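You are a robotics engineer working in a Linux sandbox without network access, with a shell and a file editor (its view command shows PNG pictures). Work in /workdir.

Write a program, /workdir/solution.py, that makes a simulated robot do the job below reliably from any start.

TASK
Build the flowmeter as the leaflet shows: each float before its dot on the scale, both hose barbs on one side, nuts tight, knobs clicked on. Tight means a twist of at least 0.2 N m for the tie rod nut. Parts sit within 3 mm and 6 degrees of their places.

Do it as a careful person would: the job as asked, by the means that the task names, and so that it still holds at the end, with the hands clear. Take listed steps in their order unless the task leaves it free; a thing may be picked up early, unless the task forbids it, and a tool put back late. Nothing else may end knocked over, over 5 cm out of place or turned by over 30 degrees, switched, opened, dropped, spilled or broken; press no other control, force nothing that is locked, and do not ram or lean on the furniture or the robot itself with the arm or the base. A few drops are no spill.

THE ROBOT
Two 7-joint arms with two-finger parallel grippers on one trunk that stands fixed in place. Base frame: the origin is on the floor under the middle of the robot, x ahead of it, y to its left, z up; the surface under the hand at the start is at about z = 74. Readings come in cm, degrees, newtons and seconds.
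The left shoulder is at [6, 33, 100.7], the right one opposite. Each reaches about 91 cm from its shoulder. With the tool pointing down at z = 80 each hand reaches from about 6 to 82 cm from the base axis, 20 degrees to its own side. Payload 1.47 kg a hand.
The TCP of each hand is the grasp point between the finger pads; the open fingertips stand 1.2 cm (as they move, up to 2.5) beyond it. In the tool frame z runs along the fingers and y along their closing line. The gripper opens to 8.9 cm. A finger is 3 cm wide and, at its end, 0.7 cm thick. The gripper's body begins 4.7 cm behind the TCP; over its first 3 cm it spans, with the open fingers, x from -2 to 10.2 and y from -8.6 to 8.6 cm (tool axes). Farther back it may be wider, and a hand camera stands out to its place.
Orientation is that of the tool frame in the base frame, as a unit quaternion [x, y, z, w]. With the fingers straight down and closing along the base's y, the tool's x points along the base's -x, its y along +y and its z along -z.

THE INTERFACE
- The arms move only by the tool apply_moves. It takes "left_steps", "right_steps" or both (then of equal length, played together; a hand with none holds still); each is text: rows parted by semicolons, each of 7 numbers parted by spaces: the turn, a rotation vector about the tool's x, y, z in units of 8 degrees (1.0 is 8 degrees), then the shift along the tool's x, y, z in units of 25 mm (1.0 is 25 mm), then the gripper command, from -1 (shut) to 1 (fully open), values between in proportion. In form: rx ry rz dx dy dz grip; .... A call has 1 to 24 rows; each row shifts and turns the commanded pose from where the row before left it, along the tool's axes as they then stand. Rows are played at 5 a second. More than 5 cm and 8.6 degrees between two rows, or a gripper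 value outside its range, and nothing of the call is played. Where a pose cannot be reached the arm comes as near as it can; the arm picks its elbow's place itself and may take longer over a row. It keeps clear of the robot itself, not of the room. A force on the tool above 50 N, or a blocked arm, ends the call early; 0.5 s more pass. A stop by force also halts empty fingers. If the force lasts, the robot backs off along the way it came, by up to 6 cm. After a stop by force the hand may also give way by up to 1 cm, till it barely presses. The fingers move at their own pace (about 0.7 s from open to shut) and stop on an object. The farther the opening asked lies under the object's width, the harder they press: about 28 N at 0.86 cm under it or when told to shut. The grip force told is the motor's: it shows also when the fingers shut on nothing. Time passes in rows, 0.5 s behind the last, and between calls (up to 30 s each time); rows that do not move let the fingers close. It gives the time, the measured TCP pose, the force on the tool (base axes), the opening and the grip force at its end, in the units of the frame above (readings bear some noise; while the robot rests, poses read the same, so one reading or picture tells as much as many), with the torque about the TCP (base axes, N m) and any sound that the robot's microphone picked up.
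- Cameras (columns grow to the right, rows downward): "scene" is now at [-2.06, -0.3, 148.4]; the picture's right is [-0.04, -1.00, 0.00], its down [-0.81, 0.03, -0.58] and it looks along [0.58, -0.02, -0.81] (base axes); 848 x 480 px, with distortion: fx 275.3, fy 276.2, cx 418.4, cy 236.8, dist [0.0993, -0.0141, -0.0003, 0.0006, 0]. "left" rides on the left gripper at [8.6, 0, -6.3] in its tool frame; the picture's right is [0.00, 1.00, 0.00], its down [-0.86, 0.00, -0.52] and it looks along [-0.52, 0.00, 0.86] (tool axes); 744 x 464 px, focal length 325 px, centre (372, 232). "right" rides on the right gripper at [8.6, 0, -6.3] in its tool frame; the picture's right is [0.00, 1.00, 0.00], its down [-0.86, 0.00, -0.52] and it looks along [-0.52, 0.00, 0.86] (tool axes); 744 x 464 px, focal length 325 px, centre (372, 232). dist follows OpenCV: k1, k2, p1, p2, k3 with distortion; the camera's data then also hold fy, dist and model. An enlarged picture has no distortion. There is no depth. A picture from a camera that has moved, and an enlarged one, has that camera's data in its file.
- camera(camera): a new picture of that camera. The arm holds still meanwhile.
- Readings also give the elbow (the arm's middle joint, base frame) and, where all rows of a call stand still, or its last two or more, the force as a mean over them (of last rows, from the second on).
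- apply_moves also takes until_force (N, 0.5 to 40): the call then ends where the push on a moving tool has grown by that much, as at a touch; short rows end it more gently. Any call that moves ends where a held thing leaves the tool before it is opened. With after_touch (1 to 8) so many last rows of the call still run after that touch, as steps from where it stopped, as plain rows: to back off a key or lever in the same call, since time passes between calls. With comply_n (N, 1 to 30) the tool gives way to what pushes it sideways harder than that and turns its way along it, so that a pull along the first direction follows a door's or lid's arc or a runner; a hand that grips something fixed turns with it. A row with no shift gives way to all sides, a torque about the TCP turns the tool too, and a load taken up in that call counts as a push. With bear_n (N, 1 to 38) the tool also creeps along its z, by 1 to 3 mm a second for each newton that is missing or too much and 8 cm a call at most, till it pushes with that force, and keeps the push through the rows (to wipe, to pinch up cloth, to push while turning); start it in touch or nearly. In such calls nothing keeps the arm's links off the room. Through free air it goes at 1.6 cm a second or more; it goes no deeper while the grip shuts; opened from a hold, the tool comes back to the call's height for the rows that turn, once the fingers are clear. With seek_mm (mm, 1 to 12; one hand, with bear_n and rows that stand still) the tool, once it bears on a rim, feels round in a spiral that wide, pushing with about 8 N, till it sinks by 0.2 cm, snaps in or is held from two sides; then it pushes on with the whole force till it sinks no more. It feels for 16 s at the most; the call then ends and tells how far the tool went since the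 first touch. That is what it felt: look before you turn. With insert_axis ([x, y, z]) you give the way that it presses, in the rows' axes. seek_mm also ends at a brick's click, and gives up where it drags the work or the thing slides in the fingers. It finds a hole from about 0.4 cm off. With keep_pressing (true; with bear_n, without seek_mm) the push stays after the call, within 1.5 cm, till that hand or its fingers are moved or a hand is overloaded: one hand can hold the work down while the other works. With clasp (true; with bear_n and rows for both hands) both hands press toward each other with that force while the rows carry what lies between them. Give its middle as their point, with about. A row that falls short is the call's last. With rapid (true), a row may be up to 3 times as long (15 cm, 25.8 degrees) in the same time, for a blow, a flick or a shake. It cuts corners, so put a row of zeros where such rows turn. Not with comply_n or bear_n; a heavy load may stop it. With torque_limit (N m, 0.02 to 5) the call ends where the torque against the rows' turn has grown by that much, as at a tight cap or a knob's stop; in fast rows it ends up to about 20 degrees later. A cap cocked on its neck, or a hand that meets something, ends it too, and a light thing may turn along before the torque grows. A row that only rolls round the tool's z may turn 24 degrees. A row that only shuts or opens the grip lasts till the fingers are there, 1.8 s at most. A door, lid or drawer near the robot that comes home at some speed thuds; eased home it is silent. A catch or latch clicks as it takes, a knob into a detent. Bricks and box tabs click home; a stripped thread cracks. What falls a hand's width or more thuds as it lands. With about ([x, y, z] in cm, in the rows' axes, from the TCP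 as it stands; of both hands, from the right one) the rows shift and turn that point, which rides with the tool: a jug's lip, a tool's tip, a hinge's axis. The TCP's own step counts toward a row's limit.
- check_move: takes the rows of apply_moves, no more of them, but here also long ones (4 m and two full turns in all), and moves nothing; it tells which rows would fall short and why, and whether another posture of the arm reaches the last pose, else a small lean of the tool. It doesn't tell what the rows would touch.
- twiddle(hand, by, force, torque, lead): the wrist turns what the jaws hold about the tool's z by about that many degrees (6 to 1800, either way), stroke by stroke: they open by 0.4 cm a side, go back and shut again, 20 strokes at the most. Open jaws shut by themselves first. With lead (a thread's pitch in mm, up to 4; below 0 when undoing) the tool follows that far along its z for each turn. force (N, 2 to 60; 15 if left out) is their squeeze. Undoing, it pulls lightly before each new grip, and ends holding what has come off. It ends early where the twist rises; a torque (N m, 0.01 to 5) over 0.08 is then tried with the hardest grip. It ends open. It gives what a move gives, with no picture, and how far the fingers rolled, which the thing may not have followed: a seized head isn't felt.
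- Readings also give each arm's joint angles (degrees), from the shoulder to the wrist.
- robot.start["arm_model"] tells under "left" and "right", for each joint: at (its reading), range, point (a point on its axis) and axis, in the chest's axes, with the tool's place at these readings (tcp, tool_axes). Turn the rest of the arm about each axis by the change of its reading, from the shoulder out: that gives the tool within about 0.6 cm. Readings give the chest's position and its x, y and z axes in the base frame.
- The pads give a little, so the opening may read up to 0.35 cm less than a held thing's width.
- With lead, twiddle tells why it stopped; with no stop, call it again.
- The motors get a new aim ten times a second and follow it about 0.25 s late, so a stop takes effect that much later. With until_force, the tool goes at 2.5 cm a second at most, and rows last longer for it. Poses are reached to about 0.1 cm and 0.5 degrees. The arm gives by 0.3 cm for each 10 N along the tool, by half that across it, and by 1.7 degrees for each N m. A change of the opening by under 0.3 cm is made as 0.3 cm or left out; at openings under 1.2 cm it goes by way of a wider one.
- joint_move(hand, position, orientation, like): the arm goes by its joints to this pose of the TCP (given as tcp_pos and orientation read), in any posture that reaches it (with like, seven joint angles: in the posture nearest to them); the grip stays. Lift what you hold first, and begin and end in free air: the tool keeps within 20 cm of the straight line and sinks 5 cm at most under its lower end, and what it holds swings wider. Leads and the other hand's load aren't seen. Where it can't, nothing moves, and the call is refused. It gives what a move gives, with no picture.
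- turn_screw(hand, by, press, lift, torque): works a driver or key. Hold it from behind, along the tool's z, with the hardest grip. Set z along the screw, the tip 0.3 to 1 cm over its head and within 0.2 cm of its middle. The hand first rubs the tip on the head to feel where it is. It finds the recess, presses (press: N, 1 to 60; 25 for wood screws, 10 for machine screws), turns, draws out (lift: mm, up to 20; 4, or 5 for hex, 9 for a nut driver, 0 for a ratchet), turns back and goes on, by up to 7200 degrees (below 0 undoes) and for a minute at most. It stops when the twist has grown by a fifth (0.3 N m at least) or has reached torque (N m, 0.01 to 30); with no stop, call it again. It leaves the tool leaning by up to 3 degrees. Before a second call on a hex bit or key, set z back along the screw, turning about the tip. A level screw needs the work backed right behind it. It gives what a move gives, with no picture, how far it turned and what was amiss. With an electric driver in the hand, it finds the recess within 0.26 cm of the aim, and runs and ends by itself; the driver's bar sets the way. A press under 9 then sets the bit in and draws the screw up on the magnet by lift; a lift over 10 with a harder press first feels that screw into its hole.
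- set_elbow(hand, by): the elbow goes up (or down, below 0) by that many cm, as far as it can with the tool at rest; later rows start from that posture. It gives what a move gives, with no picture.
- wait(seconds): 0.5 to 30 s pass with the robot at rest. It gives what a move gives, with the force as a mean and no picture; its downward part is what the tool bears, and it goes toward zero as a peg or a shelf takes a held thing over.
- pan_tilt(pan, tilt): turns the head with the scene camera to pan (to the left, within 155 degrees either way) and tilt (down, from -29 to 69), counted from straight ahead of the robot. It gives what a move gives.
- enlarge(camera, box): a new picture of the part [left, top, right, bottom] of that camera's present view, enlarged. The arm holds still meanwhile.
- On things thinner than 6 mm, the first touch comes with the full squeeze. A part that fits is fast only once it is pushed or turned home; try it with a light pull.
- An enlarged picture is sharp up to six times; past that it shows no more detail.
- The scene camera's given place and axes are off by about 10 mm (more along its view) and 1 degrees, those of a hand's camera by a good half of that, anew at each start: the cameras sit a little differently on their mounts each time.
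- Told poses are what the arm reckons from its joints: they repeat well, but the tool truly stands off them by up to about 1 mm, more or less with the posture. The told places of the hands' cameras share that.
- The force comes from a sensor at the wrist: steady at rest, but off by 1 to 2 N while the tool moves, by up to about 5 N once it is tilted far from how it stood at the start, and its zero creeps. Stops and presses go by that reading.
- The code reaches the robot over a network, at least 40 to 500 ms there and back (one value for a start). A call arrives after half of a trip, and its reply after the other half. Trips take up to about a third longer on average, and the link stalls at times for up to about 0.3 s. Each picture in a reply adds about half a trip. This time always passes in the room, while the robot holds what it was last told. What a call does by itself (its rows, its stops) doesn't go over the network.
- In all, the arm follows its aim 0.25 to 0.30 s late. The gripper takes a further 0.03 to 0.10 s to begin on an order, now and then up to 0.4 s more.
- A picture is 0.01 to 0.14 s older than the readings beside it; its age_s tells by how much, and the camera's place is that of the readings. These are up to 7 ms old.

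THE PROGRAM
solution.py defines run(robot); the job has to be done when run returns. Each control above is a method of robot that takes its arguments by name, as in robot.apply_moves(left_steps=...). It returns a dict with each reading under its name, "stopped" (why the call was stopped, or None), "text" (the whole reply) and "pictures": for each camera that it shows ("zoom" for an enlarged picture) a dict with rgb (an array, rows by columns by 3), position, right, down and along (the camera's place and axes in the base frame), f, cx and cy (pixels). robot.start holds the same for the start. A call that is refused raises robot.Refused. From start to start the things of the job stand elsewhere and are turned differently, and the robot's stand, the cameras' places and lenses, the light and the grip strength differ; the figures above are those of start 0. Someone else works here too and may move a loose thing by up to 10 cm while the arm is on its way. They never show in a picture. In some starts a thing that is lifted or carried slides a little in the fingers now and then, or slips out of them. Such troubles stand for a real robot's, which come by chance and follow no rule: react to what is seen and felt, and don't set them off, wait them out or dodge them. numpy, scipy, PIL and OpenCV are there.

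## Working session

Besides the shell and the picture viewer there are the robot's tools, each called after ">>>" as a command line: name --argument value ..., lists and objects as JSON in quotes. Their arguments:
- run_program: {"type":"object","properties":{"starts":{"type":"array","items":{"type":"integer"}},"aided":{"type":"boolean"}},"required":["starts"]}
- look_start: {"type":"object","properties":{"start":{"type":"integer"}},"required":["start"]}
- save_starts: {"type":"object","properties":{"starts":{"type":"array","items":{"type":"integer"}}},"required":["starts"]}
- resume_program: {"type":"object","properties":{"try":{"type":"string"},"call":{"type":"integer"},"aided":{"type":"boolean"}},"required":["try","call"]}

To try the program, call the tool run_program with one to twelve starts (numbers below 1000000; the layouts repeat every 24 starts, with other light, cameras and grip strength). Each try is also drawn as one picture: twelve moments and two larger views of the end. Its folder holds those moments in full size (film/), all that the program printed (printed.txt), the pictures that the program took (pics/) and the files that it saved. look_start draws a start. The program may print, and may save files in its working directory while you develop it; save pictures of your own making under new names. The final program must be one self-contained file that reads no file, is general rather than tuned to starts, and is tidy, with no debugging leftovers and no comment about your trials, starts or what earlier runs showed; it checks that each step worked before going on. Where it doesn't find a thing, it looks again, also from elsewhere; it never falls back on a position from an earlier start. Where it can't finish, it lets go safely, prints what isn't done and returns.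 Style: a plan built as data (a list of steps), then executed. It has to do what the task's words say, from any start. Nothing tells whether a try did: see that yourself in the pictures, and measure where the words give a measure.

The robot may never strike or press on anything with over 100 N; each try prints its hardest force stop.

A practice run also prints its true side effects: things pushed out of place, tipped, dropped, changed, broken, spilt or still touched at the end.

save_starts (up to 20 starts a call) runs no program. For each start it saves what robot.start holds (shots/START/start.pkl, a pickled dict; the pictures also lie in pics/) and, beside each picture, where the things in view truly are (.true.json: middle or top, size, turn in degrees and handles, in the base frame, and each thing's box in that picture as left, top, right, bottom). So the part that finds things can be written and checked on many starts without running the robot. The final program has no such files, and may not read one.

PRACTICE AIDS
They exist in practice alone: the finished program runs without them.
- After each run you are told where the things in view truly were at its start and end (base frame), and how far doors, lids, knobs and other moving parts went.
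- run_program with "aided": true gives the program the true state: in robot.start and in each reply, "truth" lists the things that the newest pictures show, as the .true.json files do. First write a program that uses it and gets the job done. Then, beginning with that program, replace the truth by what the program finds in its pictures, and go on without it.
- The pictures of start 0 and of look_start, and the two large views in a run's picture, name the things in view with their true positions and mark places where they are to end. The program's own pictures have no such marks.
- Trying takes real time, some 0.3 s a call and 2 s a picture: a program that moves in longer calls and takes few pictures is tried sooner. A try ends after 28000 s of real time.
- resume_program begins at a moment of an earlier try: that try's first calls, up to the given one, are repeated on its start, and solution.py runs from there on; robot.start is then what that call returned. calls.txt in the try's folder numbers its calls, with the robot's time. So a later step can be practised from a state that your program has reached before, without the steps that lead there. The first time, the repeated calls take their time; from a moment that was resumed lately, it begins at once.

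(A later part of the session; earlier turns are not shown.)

>>> run_program --starts '[0,8,9,12,17,21]'

```text
start 0: the program ran to its end; ended at 481 s after 254 calls; force stops 0; side effects: none; picture: runs/014_start0/film.png
truly, at the start (base frame, cm): flowmeter base middle [53.4, -3.0, 82.2], turned 98.0 degrees; seal cup middle [51.4, 14.8, 75.1], turned 8.0 degrees; flow tube middle [55.0, 34.0, 80.7], turned -90.0 degrees; blue float middle [40.9, 15.5, 74.6], turned 176.0 degrees; float stop middle [43.8, 42.3, 74.9], turned 173.0 degrees; seal cup middle [45.4, -44.9, 75.1], turned -74.0 degrees; flow tube middle [55.0, 27.5, 80.7], turned -90.0 degrees; red float middle [66.9, 10.1, 75.1], turned 125.0 degrees; float stop middle [35.4, 19.1, 74.9], turned -151.0 degrees; seal cup middle [74.4, -32.5, 75.1], turned -170.0 degrees; flow tube middle [55.0, 21.0, 80.7], turned -90.0 degrees; gold float middle [64.9, 17.5, 75.1], turned 0.0 degrees; float stop middle [63.9, 28.5, 74.9], turned -160.0 degrees; scale plate middle [51.5, -24.0, 79.9], turned -61.0 degrees; tube guard middle [46.6, -26.7, 79.9], turned -61.0 degrees; valve block middle [40.7, -0.5, 75.9], turned -94.0 degrees
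truly, at the end (base frame, cm): flowmeter base middle [53.4, -3.0, 82.2], turned 98.0 degrees; seal cup middle [53.0, 0.3, 77.3], turned -9.0 degrees; flow tube middle [53.5, -3.4, 81.9], turned -127.0 degrees; blue float middle [54.0, -7.2, 80.3], turned -22.0 degrees; float stop middle [43.8, 42.3, 74.9], turned 173.0 degrees; seal cup middle [54.0, -7.3, 77.3], turned 24.0 degrees; flow tube middle [54.0, -7.3, 81.9], turned -6.0 degrees; red float middle [53.5, -3.4, 80.3], turned 113.0 degrees; float stop middle [35.4, 19.1, 74.9], turned -151.0 degrees; seal cup middle [53.5, -3.4, 77.3], turned -119.0 degrees; flow tube middle [53.0, 0.3, 81.9], turned -127.0 degrees; gold float middle [64.9, 17.5, 75.1], turned 0.0 degrees; float stop middle [63.9, 28.5, 74.9], turned -160.0 degrees; scale plate middle [51.5, -24.0, 79.9], turned -61.0 degrees; tube guard middle [46.6, -26.7, 79.9], turned -61.0 degrees; valve block middle [40.7, -0.5, 75.9], turned -94.0 degrees
[202 388s] float 2: there is no room for a close look
[209 399s] float 2: the fingers did not close on the red float
[220 415s] float 2: the fingers did not close on the red float
[229 432s] float 2: the fingers did not close on the red float
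[243 458s] float 2: the fingers did not close on the red float
[251 470s] float 2: the fingers did not close on the red float
[254 481s] Not done: float 2, float 3, float stop 1, float stop 2, float stop 3, tube guard, scale plate, valve block, nut 1, nut 2, knob 1, knob 2, knob 3, stand back
[254 481s] END cpu 81

start 8: the program ran to its end; ended at 411 s after 222 calls; force stops 0; side effects: none; picture: runs/014_start8/film.png
truly, at the start (base frame, cm): flowmeter base middle [61.9, -0.9, 82.2], turned -94.0 degrees; seal cup middle [73.4, -3.3, 75.1], turned 54.0 degrees; flow tube middle [59.7, 31.4, 80.7], turned -87.0 degrees; blue float middle [50.7, 11.4, 75.1], turned -6.0 degrees; float stop middle [67.6, 13.9, 74.9], turned -93.0 degrees; seal cup middle [50.2, -32.0, 75.1], turned 96.0 degrees; flow tube middle [60.1, 24.9, 80.7], turned -87.0 degrees; red float middle [38.4, -5.3, 75.1], turned 109.0 degrees; float stop middle [69.2, 22.6, 74.9], turned 137.0 degrees; seal cup middle [41.9, -36.9, 75.1], turned 151.0 degrees; flow tube middle [60.5, 18.4, 80.7], turned -87.0 degrees; gold float middle [38.4, 2.4, 75.1], turned -110.0 degrees; float stop middle [56.7, -17.5, 74.9], turned -30.0 degrees; scale plate middle [69.6, -32.4, 79.9], turned -85.0 degrees; tube guard middle [64.0, -32.9, 79.9], turned -85.0 degrees; valve block middle [43.3, -2.2, 75.9], turned -95.0 degrees
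truly, at the end (base frame, cm): flowmeter base middle [61.9, -0.9, 82.2], turned -94.0 degrees; seal cup middle [61.7, -4.2, 77.3], turned 38.0 degrees; flow tube middle [62.2, 3.3, 81.9], turned 161.0 degrees; blue float middle [62.1, 3.3, 80.3], turned -23.0 degrees; float stop middle [67.6, 13.9, 74.9], turned -93.0 degrees; seal cup middle [62.2, 3.4, 77.3], turned 42.0 degrees; flow tube middle [62.0, -0.4, 81.9], turned -109.0 degrees; red float middle [61.9, -0.5, 80.3], turned 81.0 degrees; float stop middle [69.2, 22.6, 74.9], turned 137.0 degrees; seal cup middle [62.0, -0.4, 77.3], turned -79.0 degrees; flow tube middle [61.6, -4.2, 81.9], turned -109.0 degrees; gold float middle [38.4, 2.4, 75.1], turned -110.0 degrees; float stop middle [56.7, -17.5, 74.9], turned -30.0 degrees; scale plate middle [69.6, -32.4, 79.9], turned -85.0 degrees; tube guard middle [64.0, -32.9, 79.9], turned -85.0 degrees; valve block middle [43.3, -2.2, 75.9], turned -95.0 degrees
[35 67s] seal cup 2: the seal cup is not where it was
[164 303s] float 2: there is no room for a close look
[180 334s] float 2: the fingers did not close on the red float
[191 351s] float 2: the fingers did not close on the red float
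[199 367s] float 2: the fingers did not close on the red float
[208 384s] float 2: the fingers did not close on the red float
[218 399s] float 2: the fingers did not close on the red float
[222 411s] Not done: float 2, float 3, float stop 1, float stop 2, float stop 3, tube guard, scale plate, valve block, nut 1, nut 2, knob 1, knob 2, knob 3, stand back
[222 411s] END cpu 56

start 9: the program ran to its end; ended at 1626 s after 721 calls; force stops 0; side effects: none; picture: runs/014_start9/film.png
truly, at the start (base frame, cm): flowmeter base middle [63.7, -11.9, 82.2], turned 89.0 degrees; seal cup middle [58.3, -34.1, 75.1], turned 65.0 degrees; flow tube middle [65.0, 24.0, 80.7], turned -90.0 degrees; blue float middle [71.0, 2.9, 75.1], turned -59.0 degrees; float stop middle [63.7, 32.9, 74.9], turned -88.0 degrees; seal cup middle [51.1, -6.6, 75.1], turned -157.0 degrees; flow tube middle [65.0, 17.5, 80.7], turned -90.0 degrees; red float middle [43.6, 14.4, 75.1], turned 14.0 degrees; float stop middle [76.2, -4.2, 74.9], turned -76.0 degrees; seal cup middle [57.6, -48.5, 75.1], turned 164.0 degrees; flow tube middle [65.0, 11.0, 80.7], turned -90.0 degrees; gold float middle [61.7, 5.6, 75.1], turned -125.0 degrees; float stop middle [53.9, 32.8, 74.9], turned 155.0 degrees; scale plate middle [75.0, -32.7, 79.9], turned -70.0 degrees; tube guard middle [69.8, -34.6, 79.9], turned -70.0 degrees; valve block middle [44.9, -16.1, 75.9], turned -95.0 degrees
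truly, at the end (base frame, cm): flowmeter base middle [58.4, -10.3, 82.2], turned 118.0 degrees; seal cup middle [58.6, -10.7, 77.3], turned 103.0 degrees; flow tube middle [60.4, -14.1, 81.8], turned -122.0 degrees; blue float middle [60.5, -13.9, 80.3], turned 178.0 degrees; float stop middle [60.4, -14.1, 87.3], turned -134.0 degrees; seal cup middle [56.9, -7.4, 77.3], turned -137.0 degrees; flow tube middle [58.6, -10.6, 81.8], turned -47.0 degrees; red float middle [58.6, -10.5, 80.3], turned -10.0 degrees; float stop middle [56.9, -7.4, 87.3], turned 27.0 degrees; seal cup middle [60.4, -14.1, 77.3], turned -138.0 degrees; flow tube middle [56.9, -7.4, 81.8], turned -107.0 degrees; gold float middle [57.0, -7.4, 80.3], turned -109.0 degrees; float stop middle [58.6, -10.6, 87.3], turned 108.0 degrees; scale plate middle [56.2, -12.0, 81.5], turned 118.0 degrees; tube guard middle [61.5, -10.4, 82.3], turned 118.0 degrees; valve block middle [58.1, -9.8, 89.2], turned 118.0 degrees
[356 654s] tube guard: the tube guard does not go in
[503 1222s] knob 1: the knob has not clicked on
[533 1283s] knob 1: the knob has not clicked on
[567 1342s] knob 1: the knob has not clicked on
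[638 1471s] knob 3: the knob has not clicked on
[663 1518s] knob 3: the knob has not clicked on
[694 1576s] knob 3: the knob has not clicked on
[721 1626s] The flowmeter is built.
[721 1626s] END cpu 204

start 12: the program ran to its end; ended at 936 s after 428 calls; force stops 0; side effects: none; picture: runs/014_start12/film.png
truly, at the start (base frame, cm): flowmeter base middle [64.2, 9.5, 82.2], turned 84.0 degrees; seal cup middle [46.0, -32.5, 75.1], turned -112.0 degrees; flow tube middle [65.0, 39.0, 80.7], turned -90.0 degrees; blue float middle [72.7, 27.6, 75.1], turned -143.0 degrees; float stop middle [55.2, 18.2, 74.9], turned 115.0 degrees; seal cup middle [51.6, -10.5, 75.1], turned 79.0 degrees; flow tube middle [65.0, 32.5, 80.7], turned -90.0 degrees; red float middle [61.8, -7.1, 75.1], turned -38.0 degrees; float stop middle [45.3, 47.5, 74.9], turned 133.0 degrees; seal cup middle [63.9, -14.9, 75.1], turned 49.0 degrees; flow tube middle [65.0, 26.0, 80.7], turned -90.0 degrees; gold float middle [43.8, 11.8, 75.1], turned -68.0 degrees; float stop middle [42.2, 20.4, 74.9], turned -129.0 degrees; scale plate middle [73.0, -24.1, 79.9], turned -59.0 degrees; tube guard middle [68.2, -27.1, 79.9], turned -59.0 degrees; valve block middle [50.7, 3.6, 75.9], turned -80.0 degrees
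truly, at the end (base frame, cm): flowmeter base middle [62.2, -2.9, 82.2], turned 85.0 degrees; seal cup middle [62.4, 0.4, 77.3], turned 54.0 degrees; flow tube middle [62.2, -3.5, 81.9], turned -34.0 degrees; blue float middle [61.8, -7.3, 80.3], turned 164.0 degrees; float stop middle [55.2, 18.2, 74.9], turned 115.0 degrees; seal cup middle [61.8, -7.2, 77.3], turned 85.0 degrees; flow tube middle [61.8, -7.2, 81.9], turned 65.0 degrees; red float middle [62.2, -3.5, 80.3], turned -19.0 degrees; float stop middle [45.3, 47.5, 74.9], turned 133.0 degrees; seal cup middle [62.1, -3.4, 77.3], turned 101.0 degrees; flow tube middle [62.4, 0.3, 81.9], turned -117.0 degrees; gold float middle [43.8, 11.8, 75.1], turned -68.0 degrees; float stop middle [42.2, 20.4, 74.9], turned -129.0 degrees; scale plate middle [73.0, -24.1, 79.9], turned -59.0 degrees; tube guard middle [68.2, -27.1, 79.9], turned -59.0 degrees; valve block middle [50.7, 3.6, 75.9], turned -80.0 degrees
[123 282s] seal cup 3: there is no way to bring the seal cup to its place
[125 287s] seal cup 3: there is no way to bring the seal cup to its place
[143 324s] seal cup 3: there is no way to bring the seal cup to its place
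[144 325s] seal cup 3: there is no way to bring the seal cup to its place
[220 484s] flow tube 1: the flow tube does not go in
[271 578s] flow tube 1: the flow tube does not go in
[373 809s] float 2: there is no room for a close look
[383 837s] float 2: the fingers did not close on the red float
[394 856s] float 2: the fingers did not close on the red float
[406 878s] float 2: the fingers did not close on the red float
[416 901s] float 2: the fingers did not close on the red float
[425 924s] float 2: the fingers did not close on the red float
[428 935s] Not done: float 2, float 3, float stop 1, float stop 2, float stop 3, tube guard, scale plate, valve block, nut 1, nut 2, knob 1, knob 2, knob 3, stand back
[428 935s] END cpu 107

start 17: the program ran to its end; ended at 138 s after 62 calls; force stops 0; side effects: none; picture: runs/014_start17/film.png
truly, at the start (base frame, cm): flowmeter base middle [46.6, -7.8, 82.2], turned -90.0 degrees; seal cup middle [34.3, -30.9, 75.1], turned 90.0 degrees; flow tube middle [46.8, 25.4, 80.7], turned -92.0 degrees; blue float middle [42.3, 5.6, 75.1], turned -96.0 degrees; float stop middle [56.8, 32.3, 74.9], turned -76.0 degrees; seal cup middle [61.2, -14.4, 75.1], turned -47.0 degrees; flow tube middle [46.6, 18.9, 80.7], turned -92.0 degrees; red float middle [37.4, 6.9, 75.1], turned -88.0 degrees; float stop middle [27.8, 33.5, 74.9], turned 137.0 degrees; seal cup middle [46.1, -24.3, 75.1], turned -43.0 degrees; flow tube middle [46.3, 12.4, 80.7], turned -92.0 degrees; gold float middle [34.7, 41.0, 75.1], turned 11.0 degrees; float stop middle [59.6, -3.0, 74.9], turned 68.0 degrees; scale plate middle [61.7, -26.0, 79.9], turned -100.0 degrees; tube guard middle [56.2, -25.1, 79.9], turned -100.0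 degrees; valve block middle [34.7, -12.4, 75.9], turned 95.0 degrees
truly, at the end (base frame, cm): flowmeter base middle [46.6, -7.8, 82.2], turned -90.0 degrees; seal cup middle [34.2, -30.8, 75.1], turned 90.0 degrees; flow tube middle [46.8, 25.4, 80.7], turned -92.0 degrees; blue float middle [42.3, 5.6, 75.1], turned -96.0 degrees; float stop middle [56.8, 32.3, 74.9], turned -76.0 degrees; seal cup middle [46.7, -3.5, 77.3], turned 150.0 degrees; flow tube middle [46.6, 18.9, 80.7], turned -92.0 degrees; red float middle [37.4, 6.9, 75.1], turned -88.0 degrees; float stop middle [27.8, 33.5, 74.9], turned 137.0 degrees; seal cup middle [46.7, -7.3, 77.3], turned -45.0 degrees; flow tube middle [46.3, 12.4, 80.7], turned -92.0 degrees; gold float middle [34.7, 41.0, 75.1], turned 11.0 degrees; float stop middle [59.6, -3.0, 74.9], turned 68.0 degrees; scale plate middle [61.7, -26.0, 79.9], turned -100.0 degrees; tube guard middle [56.2, -25.1, 79.9], turned -100.0 degrees; valve block middle [34.7, -12.4, 75.9], turned 95.0 degrees
[56 120s] seal cup 3: there is no way to bring the seal cup to its place
[57 121s] seal cup 3: there is no way to bring the seal cup to its place
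[57 121s] seal cup 3: there is no room to put down the seal cup
[57 121s] seal cup 3: there is no room to put down the seal cup
[57 121s] seal cup 3: there is no room to put down the seal cup
[57 121s] seal cup 3: there is no room to put down the seal cup
[62 138s] Not done: seal cup 3, flow tube 1, flow tube 2, flow tube 3, float 1, float 2, float 3, float stop 1, float stop 2, float stop 3, tube guard, scale plate, valve block, nut 1, nut 2, knob 1, knob 2, knob 3, stand back
[62 138s] END cpu 21

start 21: the program ran to its end; ended at 614 s after 315 calls; force stops 0; side effects: none; picture: runs/014_start21/film.png
truly, at the start (base frame, cm): flowmeter base middle [80.3, -5.9, 82.2], turned -79.0 degrees; seal cup middle [57.6, -21.0, 75.1], turned -138.0 degrees; flow tube middle [74.1, 28.6, 80.7], turned -90.0 degrees; blue float middle [57.1, 35.1, 75.1], turned 32.0 degrees; float stop middle [54.6, 18.1, 74.9], turned 157.0 degrees; seal cup middle [59.1, -7.7, 75.1], turned 125.0 degrees; flow tube middle [74.1, 22.1, 80.7], turned -90.0 degrees; red float middle [76.3, 36.5, 75.1], turned -126.0 degrees; float stop middle [57.2, -13.1, 74.9], turned -146.0 degrees; seal cup middle [68.2, -44.7, 75.1], turned 35.0 degrees; flow tube middle [74.1, 15.6, 80.7], turned -90.0 degrees; gold float middle [80.7, 29.3, 75.1], turned 42.0 degrees; float stop middle [65.6, 34.7, 74.9], turned -22.0 degrees; scale plate middle [79.5, -29.7, 79.9], turned -98.0 degrees; tube guard middle [74.0, -28.9, 79.9], turned -98.0 degrees; valve block middle [60.8, 4.6, 75.9], turned 23.0 degrees
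truly, at the end (base frame, cm): flowmeter base middle [59.7, -6.9, 82.2], turned -95.0 degrees; seal cup middle [59.8, -6.4, 77.3], turned -157.0 degrees; flow tube middle [60.1, -2.7, 81.9], turned -50.0 degrees; blue float middle [60.0, -2.7, 80.3], turned 2.0 degrees; float stop middle [54.6, 18.1, 74.9], turned 157.0 degrees; seal cup middle [59.5, -10.2, 77.3], turned 70.0 degrees; flow tube middle [59.9, -6.4, 81.9], turned 176.0 degrees; red float middle [60.0, -6.4, 80.3], turned -154.0 degrees; float stop middle [57.4, -41.3, 74.9], turned -176.0 degrees; seal cup middle [60.1, -2.6, 77.3], turned 81.0 degrees; flow tube middle [59.6, -10.2, 81.9], turned -140.0 degrees; gold float middle [80.7, 29.3, 75.1], turned 42.0 degrees; float stop middle [65.6, 34.7, 74.9], turned -22.0 degrees; scale plate middle [79.5, -29.7, 79.9], turned -98.0 degrees; tube guard middle [74.0, -28.9, 79.9], turned -98.0 degrees; valve block middle [67.1, 41.9, 75.9], turned 0.0 degrees
[16 41s] base within reach: the seal cup is not where it was
[152 316s] seal cup 3: there is no way to bring the seal cup to its place
[155 322s] seal cup 3: there is no way to bring the seal cup to its place
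[261 520s] float 2: there is no room for a close look
[272 543s] float 2: the fingers did not close on the red float
[281 558s] float 2: the fingers did not close on the red float
[290 573s] float 2: the fingers did not close on the red float
[302 590s] float 2: the fingers did not close on the red float
[311 603s] float 2: the fingers did not close on the red float
[315 614s] Not done: float 2, float 3, float stop 1, float stop 2, float stop 3, tube guard, scale plate, valve block, nut 1, nut 2, knob 1, knob 2, knob 3, stand back
[315 614s] END cpu 79
```

```bash
cd /workdir; for s in 0 8 9 12 17 21; do echo "--- $s"; grep -E '\] float [0-9]' runs/014_start$s/log.txt | head -8; done; sed -n '/== float 1/,/== float 3/p' runs/014_start8/log.txt | cut -c1-220 | head -50
```

```text
--- 0
   [182 349s] float 0.6904761904761905
   [202 388s] float 0.09523809523809523
!! [202 388s] float 2: there is no room for a close look
!! [209 399s] float 2: the fingers did not close on the red float
!! [220 415s] float 2: the fingers did not close on the red float
!! [229 432s] float 2: the fingers did not close on the red float
!! [243 458s] float 2: the fingers did not close on the red float
!! [251 470s] float 2: the fingers did not close on the red float
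--- 8
   [149 277s] float 0.4166666666666667
   [164 303s] float 0.0
!! [164 303s] float 2: there is no room for a close look
!! [180 334s] float 2: the fingers did not close on the red float
!! [191 351s] float 2: the fingers did not close on the red float
!! [199 367s] float 2: the fingers did not close on the red float
!! [208 384s] float 2: the fingers did not close on the red float
!! [218 399s] float 2: the fingers did not close on the red float
--- 9
   [204 374s] float 0.42857142857142855
   [224 405s] float 0.25
   [241 432s] float 0.2857142857142857
--- 12
   [354 773s] float 0.2857142857142857
   [373 809s] float 0.0
!! [373 809s] float 2: there is no room for a close look
!! [383 837s] float 2: the fingers did not close on the red float
!! [394 856s] float 2: the fingers did not close on the red float
!! [406 878s] float 2: the fingers did not close on the red float
!! [416 901s] float 2: the fingers did not close on the red float
!! [425 924s] float 2: the fingers did not close on the red float
--- 17
--- 21
   [247 494s] float 0.32142857142857145
   [261 520s] float 0.0
!! [261 520s] float 2: there is no room for a close look
!! [272 543s] float 2: the fingers did not close on the red float
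!! [281 558s] float 2: the fingers did not close on the red float
!! [290 573s] float 2: the fingers did not close on the red float
!! [302 590s] float 2: the fingers did not close on the red float
!! [311 603s] float 2: the fingers did not close on the red float
== float 1  call 134  t 252 cpu 38
   [136 257s] examine blue float sup 0.90/113 [50.72 11.41 74.01] rot [0. 0. 0.]
   [136 257s] plan left blue float cost 0.9 lean 0/0 pick [50.72 11.41 77.32] hdg -60/-64 hold [0.   0.   3.31] to [62.21  3.36 89.86]
   [139 262s] grip blue float 1.2 27.8 [ 0.1  0.3 -0.1]
   [143 267s] hold blue float sup 0.81/270 [-0.07 -0.01  0.1 ] rot [-0.  -0.1 -0. ]
   [143 267s] refit base sup 0.83/1799 [0.04 0.02 0.04] rot [ 0.1 -0.1  0.1]
   [143 267s] mouth flow tube sup 0.86/237 [-0.1   0.05  0.  ] rot [-0.  0. -0.]
   [146 274s]   felt [-0.01 -0.01  0.07] [-0.1 -0.2  0.1]
   [149 277s] float 0.4166666666666667
== float 2  call 149  t 277 cpu 41
   [151 282s] examine red float sup 0.86/112 [38.35 -5.29 74.  ] rot [0. 0. 0.]
   [151 282s] plan left red float cost 1.4 lean 0/0 pick [38.35 -5.29 77.31] hdg -15/11 hold [0.   0.   3.31] to [61.92 -0.45 89.92]
   [154 287s] grip red float 1.2 28.3 [ 0.   0.  -0.2]
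   [158 293s] hold red float sup 0.81/272 [-0.11  0.01  0.15] rot [ 0.2 -0.3 -0. ]
   [158 293s] refit base sup 0.84/2466 [ 0.03 -0.02 -0.06] rot [-0.   0.  -0.2]
   [158 293s] mouth flow tube sup 0.86/236 [-0.    0.01 -0.  ] rot [0. 0. 0.]
   [161 300s]   felt [ 0.05 -0.05  0.06] [0.  0.  1.4]
   [164 303s] float 0.0
!! [164 303s] float 2: there is no room for a close look
   [166 306s] refit base sup 0.82/1445 [-0.12  0.05  0.03] rot [0.1 0.2 0.1]
   [167 306s] inspect red float sup 0.70/227 [-0.28 -0.28 -0.01] rot [0.6 0.1 0. ]
   [167 306s] plan right red float cost 2.6 lean 7/7 pick [62.22 -0.64 90.03] hdg 41/86 hold [-0.2   0.    3.39] to [61.89 -0.73 89.95]
   [173 325s] refit base sup 0.88/1380 [-0.13  0.07 -0.09] rot [ 0.   0.4 -0.1]
   [174 325s] inspect red float sup 0.80/228 [ 0.25 -0.26 -0.01] rot [ 0.4  0.1 -0. ]
   [174 325s] plan right red float cost 0.8 lean 7/7 pick [62.32 -0.23 89.93] hdg 41/41 hold [-0.2   0.    3.39] to [61.72 -0.64 89.95]
   [179 333s] grip red float 0.0 22.9 [0.7 0.1 0.8]
!! [180 334s] float 2: the fingers did not close on the red float
   [183 341s] refit base sup 0.87/1497 [ 0.11 -0.01  0.01] rot [ 0.  -0.2  0.1]
   [184 341s] inspect red float sup 0.79/228 [-0.23  0.08 -0.  ] rot [-0.5 -0.   0. ]
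   [184 341s] plan right red float cost 0.9 lean 7/8 pick [62.31 -0.35 89.94] hdg -4/-4 hold [-0.2   0.    3.39] to [61.75 -0.37 89.88]
   [190 350s] grip red float 0.0 22.2 [ 1.3 -0.1  0.9]
!! [191 351s] float 2: the fingers did not close on the red float
   [194 358s] refit base sup 0.86/1116 [ 0.12 -0.1   0.04] rot [ 0.  -0.4 -0. ]
   [195 358s] inspect red float sup 0.61/260 [ 0.14  0.01 -0.  ] rot [-0.2 -0.2  0. ]
   [195 358s] plan right red float cost 2.7 lean 0/0 pick [62.35 -0.28 89.89] hdg -94/-94 hold [0.   0.   3.31] to [61.98 -0.43 89.81]
   [198 365s] grip red float 0.0 22.9 [0.8 0.1 0.6]
!! [199 367s] float 2: the fingers did not close on the red float
   [203 376s] refit base sup 0.88/1112 [-0.19  0.01  0.01] rot [-0.2  0.3  0.1]
   [204 376s] inspect red float sup 0.81/230 [ 0.4   0.13 -0.  ] rot [-0.4 -0.   0. ]
   [204 376s] plan right red float cost 1.0 lean 8/7 pick [62.04 -0.24 89.98] hdg 86/86 hold [-0.2   0.    3.39] to [61.86 -0.69 89.93]
   [207 382s] grip red float 0.0 22.9 [0.5 0.1 0.7]
!! [208 384s] float 2: the fingers did not close on the red float
   [211 390s] refit base sup 0.87/1609 [ 0.12 -0.08 -0.09] rot [-0.3  0.  -0. ]
   [212 390s] inspect red float sup 0.44/260 [ 0.09  0.33 -0.01] rot [ 0.3 -0.  -0. ]
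   [212 390s] plan right red float cost 0.8 lean 7/8 pick [61.51 -0.17 89.89] hdg 161/161 hold [0.2  0.   3.39] to [61.72 -0.26 89.94]
   [217 398s] grip red float 0.0 22.4 [ 0.8 -0.5  0.5]
!! [218 399s] float 2: the fingers did not close on the red float
!! [222 411s] Not done: float 2, float 3, float stop 1, float stop 2, float stop 3, tube guard, scale plate, valve block, nut 1, nut 2, knob 1, knob 2, knob 3, stand back
!! [222 411s] END cpu 56
```

```bash
cd /workdir && sed -n '/== seal cup 3/,$p' runs/014_start17/log.txt | cut -c1-220 | head -30; sed -n '/== seal cup 3/,/== flow tube 2/p' runs/014_start12/log.txt | cut -c1-200 | head -150
```

```text
== seal cup 3  call 44  t 91 cpu 19
   [49 109s] examine seal cup sup 0.96/311 [ 34.22 -30.84  73.98] rot [0. 0. 0.]
   [49 109s] plan left seal cup cost 5.9 lean 15/15 pick [ 34.5  -31.32  78.07] hdg -60/-60 hold [-1.59  0.    3.8 ] to [ 47.   -11.55  80.74]
   [55 117s] grip seal cup 1.88 27.9 [0.9 0.  1.3]
!! [56 120s] seal cup 3: there is no way to bring the seal cup to its place
!! [57 121s] seal cup 3: there is no way to bring the seal cup to its place
!! [57 121s] seal cup 3: there is no room to put down the seal cup
!! [57 121s] seal cup 3: there is no room to put down the seal cup
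!! [57 121s] seal cup 3: there is no room to put down the seal cup
!! [57 121s] seal cup 3: there is no room to put down the seal cup
!! [62 138s] Not done: seal cup 3, flow tube 1, flow tube 2, flow tube 3, float 1, float 2, float 3, float stop 1, float stop 2, float stop 3, tube guard, scale plate, valve block, nut 1, nut 2, knob 1, knob 2, knob 3, s
!! [62 138s] END cpu 21
== seal cup 3  call 116  t 265 cpu 32
   [118 271s] examine seal cup sup 0.97/307 [ 46.02 -32.5   73.95] rot [0. 0. 0.]
   [118 271s] plan right seal cup cost 6.0 lean 15/15 pick [ 45.88 -31.97  78.03] hdg 105/55 hold [-1.59  0.    3.8 ] to [62.7   0.86 80.69]
   [122 279s] grip seal cup 1.89 27.5 [-0.4  0.1  2.2]
!! [123 282s] seal cup 3: there is no way to bring the seal cup to its place
!! [125 287s] seal cup 3: there is no way to bring the seal cup to its place
   [128 292s] hold seal cup sup 0.89/640 [ 0.15  0.01 -0.2 ] rot [ 0.1  0.3 -0. ]
   [133 302s]   felt [-0.01  0.05 -0.22] [-0.8  0.1  1.8]
   [137 311s] examine seal cup sup 0.97/309 [ 54.43 -45.69  73.96] rot [0. 0. 0.]
   [137 311s] plan right seal cup cost 6.0 lean 15/15 pick [ 54.7  -46.16  78.04] hdg -60/55 hold [-1.59  0.    3.8 ] to [62.7   0.86 80.69]
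   [142 321s] grip seal cup 1.89 27.8 [-0.1  0.1  2.2]
!! [143 324s] seal cup 3: there is no way to bring the seal cup to its place
!! [144 325s] seal cup 3: there is no way to bring the seal cup to its place
   [147 328s] hold seal cup sup 0.95/639 [ 0.05 -0.03 -0.1 ] rot [-0.7  1.   0. ]
   [149 334s]   felt [ 0.   -0.03 -0.13] [-0.4  0.2  0.4]
   [153 343s] examine seal cup sup 0.96/275 [ 54.25 -45.88  74.02] rot [0. 0. 0.]
   [153 343s] plan right seal cup cost 6.4 lean 23/23 pick [ 54.17 -45.57  78.2 ] hdg -75/-109 hold [1.89 0.   3.74] to [62.5   0.71 80.78]
   [156 350s] grip seal cup 1.89 28.1 [0.5 0.  2.4]
   [160 359s] hold seal cup sup 0.88/543 [ 0.09  0.01 -0.01] rot [-0.5  0.4 -0. ]
   [160 359s] refit base sup 0.94/1606 [-0.01 -0.04  0.1 ] rot [0.2 0.4 0.3]
   [162 368s]   felt [0.   0.06 0.13] [0.3 0.6 0. ]
   [165 371s] verify seal cup sup 0.97/295 [-0.01  0.09 -0.04] rot [0.2 0.1 0. ]
== flow tube 1  call 165  t 371 cpu 42
   [170 388s] refit rack sup 0.89/752 [-0.03  0.46  0.04] rot [0.2 0.  0.2]
   [171 388s] inspect flow tube sup 0.87/496 [ 0.01 -0.02  0.07] rot [-0.4 -0.1  0. ]
   [171 388s] plan left flow tube cost 2.3 lean 8/8 pick [65.2  32.58 86.02] hdg 15/101 hold [ 1.19  0.   10.33] to [61.82 -6.95 87.13]
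   [174 396s] grip flow tube 1.92 27.6 [-0.1 -0.2  0.7]
   [178 406s] hold flow tube sup 0.84/547 [-0.42 -0.   -0.24] rot [ 0.1  4.8 -0. ]
   [178 406s] refit base sup 0.93/1605 [-0.07  0.01 -0.09] rot [ 0.3 -0.2 -0.2]
   [178 406s] mouth seal cup sup 0.98/187 [-0.04  0.03  0.  ] rot [-0. -0.  0.]
   [181 415s]   felt [ 0.03 -0.08  2.34] [-1.4  1.3  1.7]
   [185 418s] hold flow tube sup 0.85/528 [ 0.01 -0.01 -0.07] rot [-0.2  0.8 -0. ]
   [185 418s] refit base sup 0.93/1567 [0.   0.04 0.06] rot [ 0.1 -0.1  0. ]
   [185 418s] mouth seal cup sup 0.98/217 [-0.03  0.04  0.  ] rot [-0.  0.  0.]
   [187 425s]   felt [-0.02  0.01  2.25] [-0.1  0.1  0.5]
   [191 428s] hold flow tube sup 0.85/527 [ 0.01 -0.01  0.01] rot [-0.2 -0.2  0. ]
   [191 428s] refit base sup 0.93/1565 [ 0.   -0.01  0.  ] rot [-0. -0. -0.]
   [191 428s] mouth seal cup sup 0.98/218 [-0.03  0.02  0.  ] rot [ 0.  0. -0.]
   [194 438s]   felt [ 0.02 -0.03  2.19] [-0.3  0.2  2.1]
   [198 441s] hold flow tube sup 0.86/532 [ 0.01 -0.01 -0.  ] rot [-0.2 -0.1 -0. ]
   [198 441s] refit base sup 0.93/1547 [ 0.03 -0.01 -0.01] rot [-0.   0.   0.1]
   [198 441s] mouth seal cup sup 0.98/225 [-0.03  0.02  0.  ] rot [-0. -0. -0.]
   [200 449s]   felt [ 0.01 -0.04  2.27] [-0.3  0.2  0.5]
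   [204 452s] hold flow tube sup 0.85/532 [ 0.02 -0.01  0.01] rot [-0.3 -0.3 -0. ]
   [204 452s] refit base sup 0.93/1548 [-0.03 -0.   -0.  ] rot [-0.1 -0.  -0.1]
   [204 452s] mouth seal cup sup 0.98/225 [-0.05 -0.01  0.  ] rot [ 0. -0.  0.]
   [206 459s]   felt [ 0.02 -0.07  2.26] [-0.3  0.1  1.3]
   [210 462s] hold flow tube sup 0.84/532 [-0.   -0.01 -0.02] rot [-0.2  0.3  0. ]
   [210 462s] refit base sup 0.93/1563 [0.01 0.01 0.01] rot [ 0. -0.  0.]
   [210 462s] mouth seal cup sup 0.98/219 [-0.01  0.01  0.  ] rot [-0.  0. -0.]
   [212 470s]   felt [ 0.07 -0.    2.24] [-0.2  0.1  1.5]
   [216 473s] hold flow tube sup 0.85/530 [ 0.02  0.   -0.03] rot [-0. -0. -0.]
   [216 473s] refit base sup 0.93/1551 [ 0.01 -0.03  0.01] rot [ 0.  -0.   0.1]
   [216 473s] mouth seal cup sup 0.98/222 [-0.01  0.02  0.  ] rot [-0.  0. -0.]
   [219 482s]   felt [ 0.06 -0.09  2.16] [-0.4 -0.2  0.6]
!! [220 484s] flow tube 1: the flow tube does not go in
   [223 485s] hold flow tube sup 0.84/530 [-0.03 -0.    0.01] rot [-0.   0.4  0. ]
   [223 485s] refit base sup 0.93/1554 [-0.01  0.01 -0.01] rot [-0.  -0.  -0.1]
   [223 485s] mouth seal cup sup 0.98/224 [-0.04 -0.03  0.  ] rot [-0.  0. -0.]
   [225 494s]   felt [ 0.13 -0.    2.18] [-0.5  0.4  1.4]
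   [229 497s] hold flow tube sup 0.85/527 [ 0.03  0.   -0.02] rot [ 0.  -0.3 -0. ]
   [229 497s] refit base sup 0.93/1569 [0.02 0.05 0.01] rot [0.2 0.1 0.2]
   [229 497s] mouth seal cup sup 0.98/220 [-0.03 -0.02  0.  ] rot [-0. -0. -0.]
   [232 506s]   felt [ 0.04 -0.02  2.17] [-1.3  0.4  2.3]
   [236 509s] hold flow tube sup 0.84/530 [0.   0.   0.01] rot [ 0.  -0.1 -0. ]
   [236 509s] refit base sup 0.94/1572 [ 0.02 -0.01 -0.  ] rot [-0.1 -0.  -0.1]
   [236 509s] mouth seal cup sup 0.98/216 [-0.02 -0.01  0.  ] rot [ 0. -0.  0.]
   [239 520s]   felt [-0.02  0.05  0.64] [-0.2 -0.6  1.1]
   [243 524s] hold flow tube sup 0.85/530 [-0.05  0.   -0.01] rot [-0.   0.5 -0. ]
   [243 524s] refit base sup 0.94/1571 [ 0.   -0.01 -0.07] rot [-0.  -0.2  0. ]
   [243 524s] mouth seal cup sup 0.98/210 [ 0.01 -0.02 -0.  ] rot [-0.  0. -0.]
   [247 534s]   felt [ 0.06 -0.02  2.33] [-0.2  0.1  0.9]
   [251 537s] hold flow tube sup 0.85/527 [ 0.  0. -0.] rot [ 0.  -0.1 -0. ]
   [251 537s] refit base sup 0.93/1566 [ 0.01 -0.02  0.05] rot [-0.1  0.  -0. ]
   [251 537s] mouth seal cup sup 0.98/220 [-0.06 -0.02  0.  ] rot [0. 0. 0.]
   [254 547s]   felt [ 0.11 -0.09  2.17] [-0.5  0.4  2.5]
   [258 550s] hold flow tube sup 0.84/523 [-0.01 -0.   -0.01] rot [-0.   0.5 -0. ]
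   [258 550s] refit base sup 0.94/1580 [-0.    0.   -0.05] rot [0.1 0.1 0.1]
   [258 550s] mouth seal cup sup 0.97/210 [-0.02 -0.01  0.  ] rot [-0.  0. -0.]
   [261 559s]   felt [ 0.05 -0.05  2.31] [-1.   0.3  2. ]
   [265 562s] hold flow tube sup 0.84/524 [-0.01 -0.    0.01] rot [-0. -0.  0.]
   [265 562s] refit base sup 0.93/1551 [-0.04 -0.02  0.02] rot [-0.1  0.  -0.1]
   [265 562s] mouth seal cup sup 0.98/220 [0. 0. 0.] rot [-0. -0. -0.]
   [270 576s]   felt [0.   0.03 0.71] [ 0.2 -0.5  0.8]
!! [271 578s] flow tube 1: the flow tube does not go in
   [274 582s] hold flow tube sup 0.80/528 [-0.04  0.   -0.03] rot [0.1 0.3 0. ]
   [278 590s]   felt [-0.01 -0.01  0.76] [0.1 0.1 0.6]
   [284 609s] refit flow tube sup 0.68/168 [0.31 0.2  0.04] rot [ 0.  0. -0.]
   [284 609s] plan right flow tube cost 1.5 lean 0/0 pick [ 49.12 -13.06  84.42] hdg -15/56 hold [ 0.    0.   10.37] to [61.87 -7.27 87.01]
   [287 616s] grip flow tube 2.01 28.5 [-0.4  0.1  0.2]
   [292 625s] hold flow tube sup 0.91/574 [ 0.13  0.03 -0.23] rot [ 0.3 -1.   0. ]
   [292 625s] refit base sup 0.92/1823 [ 0.1  -0.01  0.05] rot [-0.4 -0.  -0.1]
   [292 625s] mouth seal cup sup 0.98/207 [0.03 0.02 0.  ] rot [-0. -0. -0.]
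   [296 639s]   felt [0.08 0.18 0.05] [-0.3 -0.5  6.9]
   [299 644s] verify flow tube sup 0.86/294 [-0.05  0.01  0.07] rot [-0.  -0.2 -0. ]
== flow tube 2  call 299  t 644 cpu 79
```

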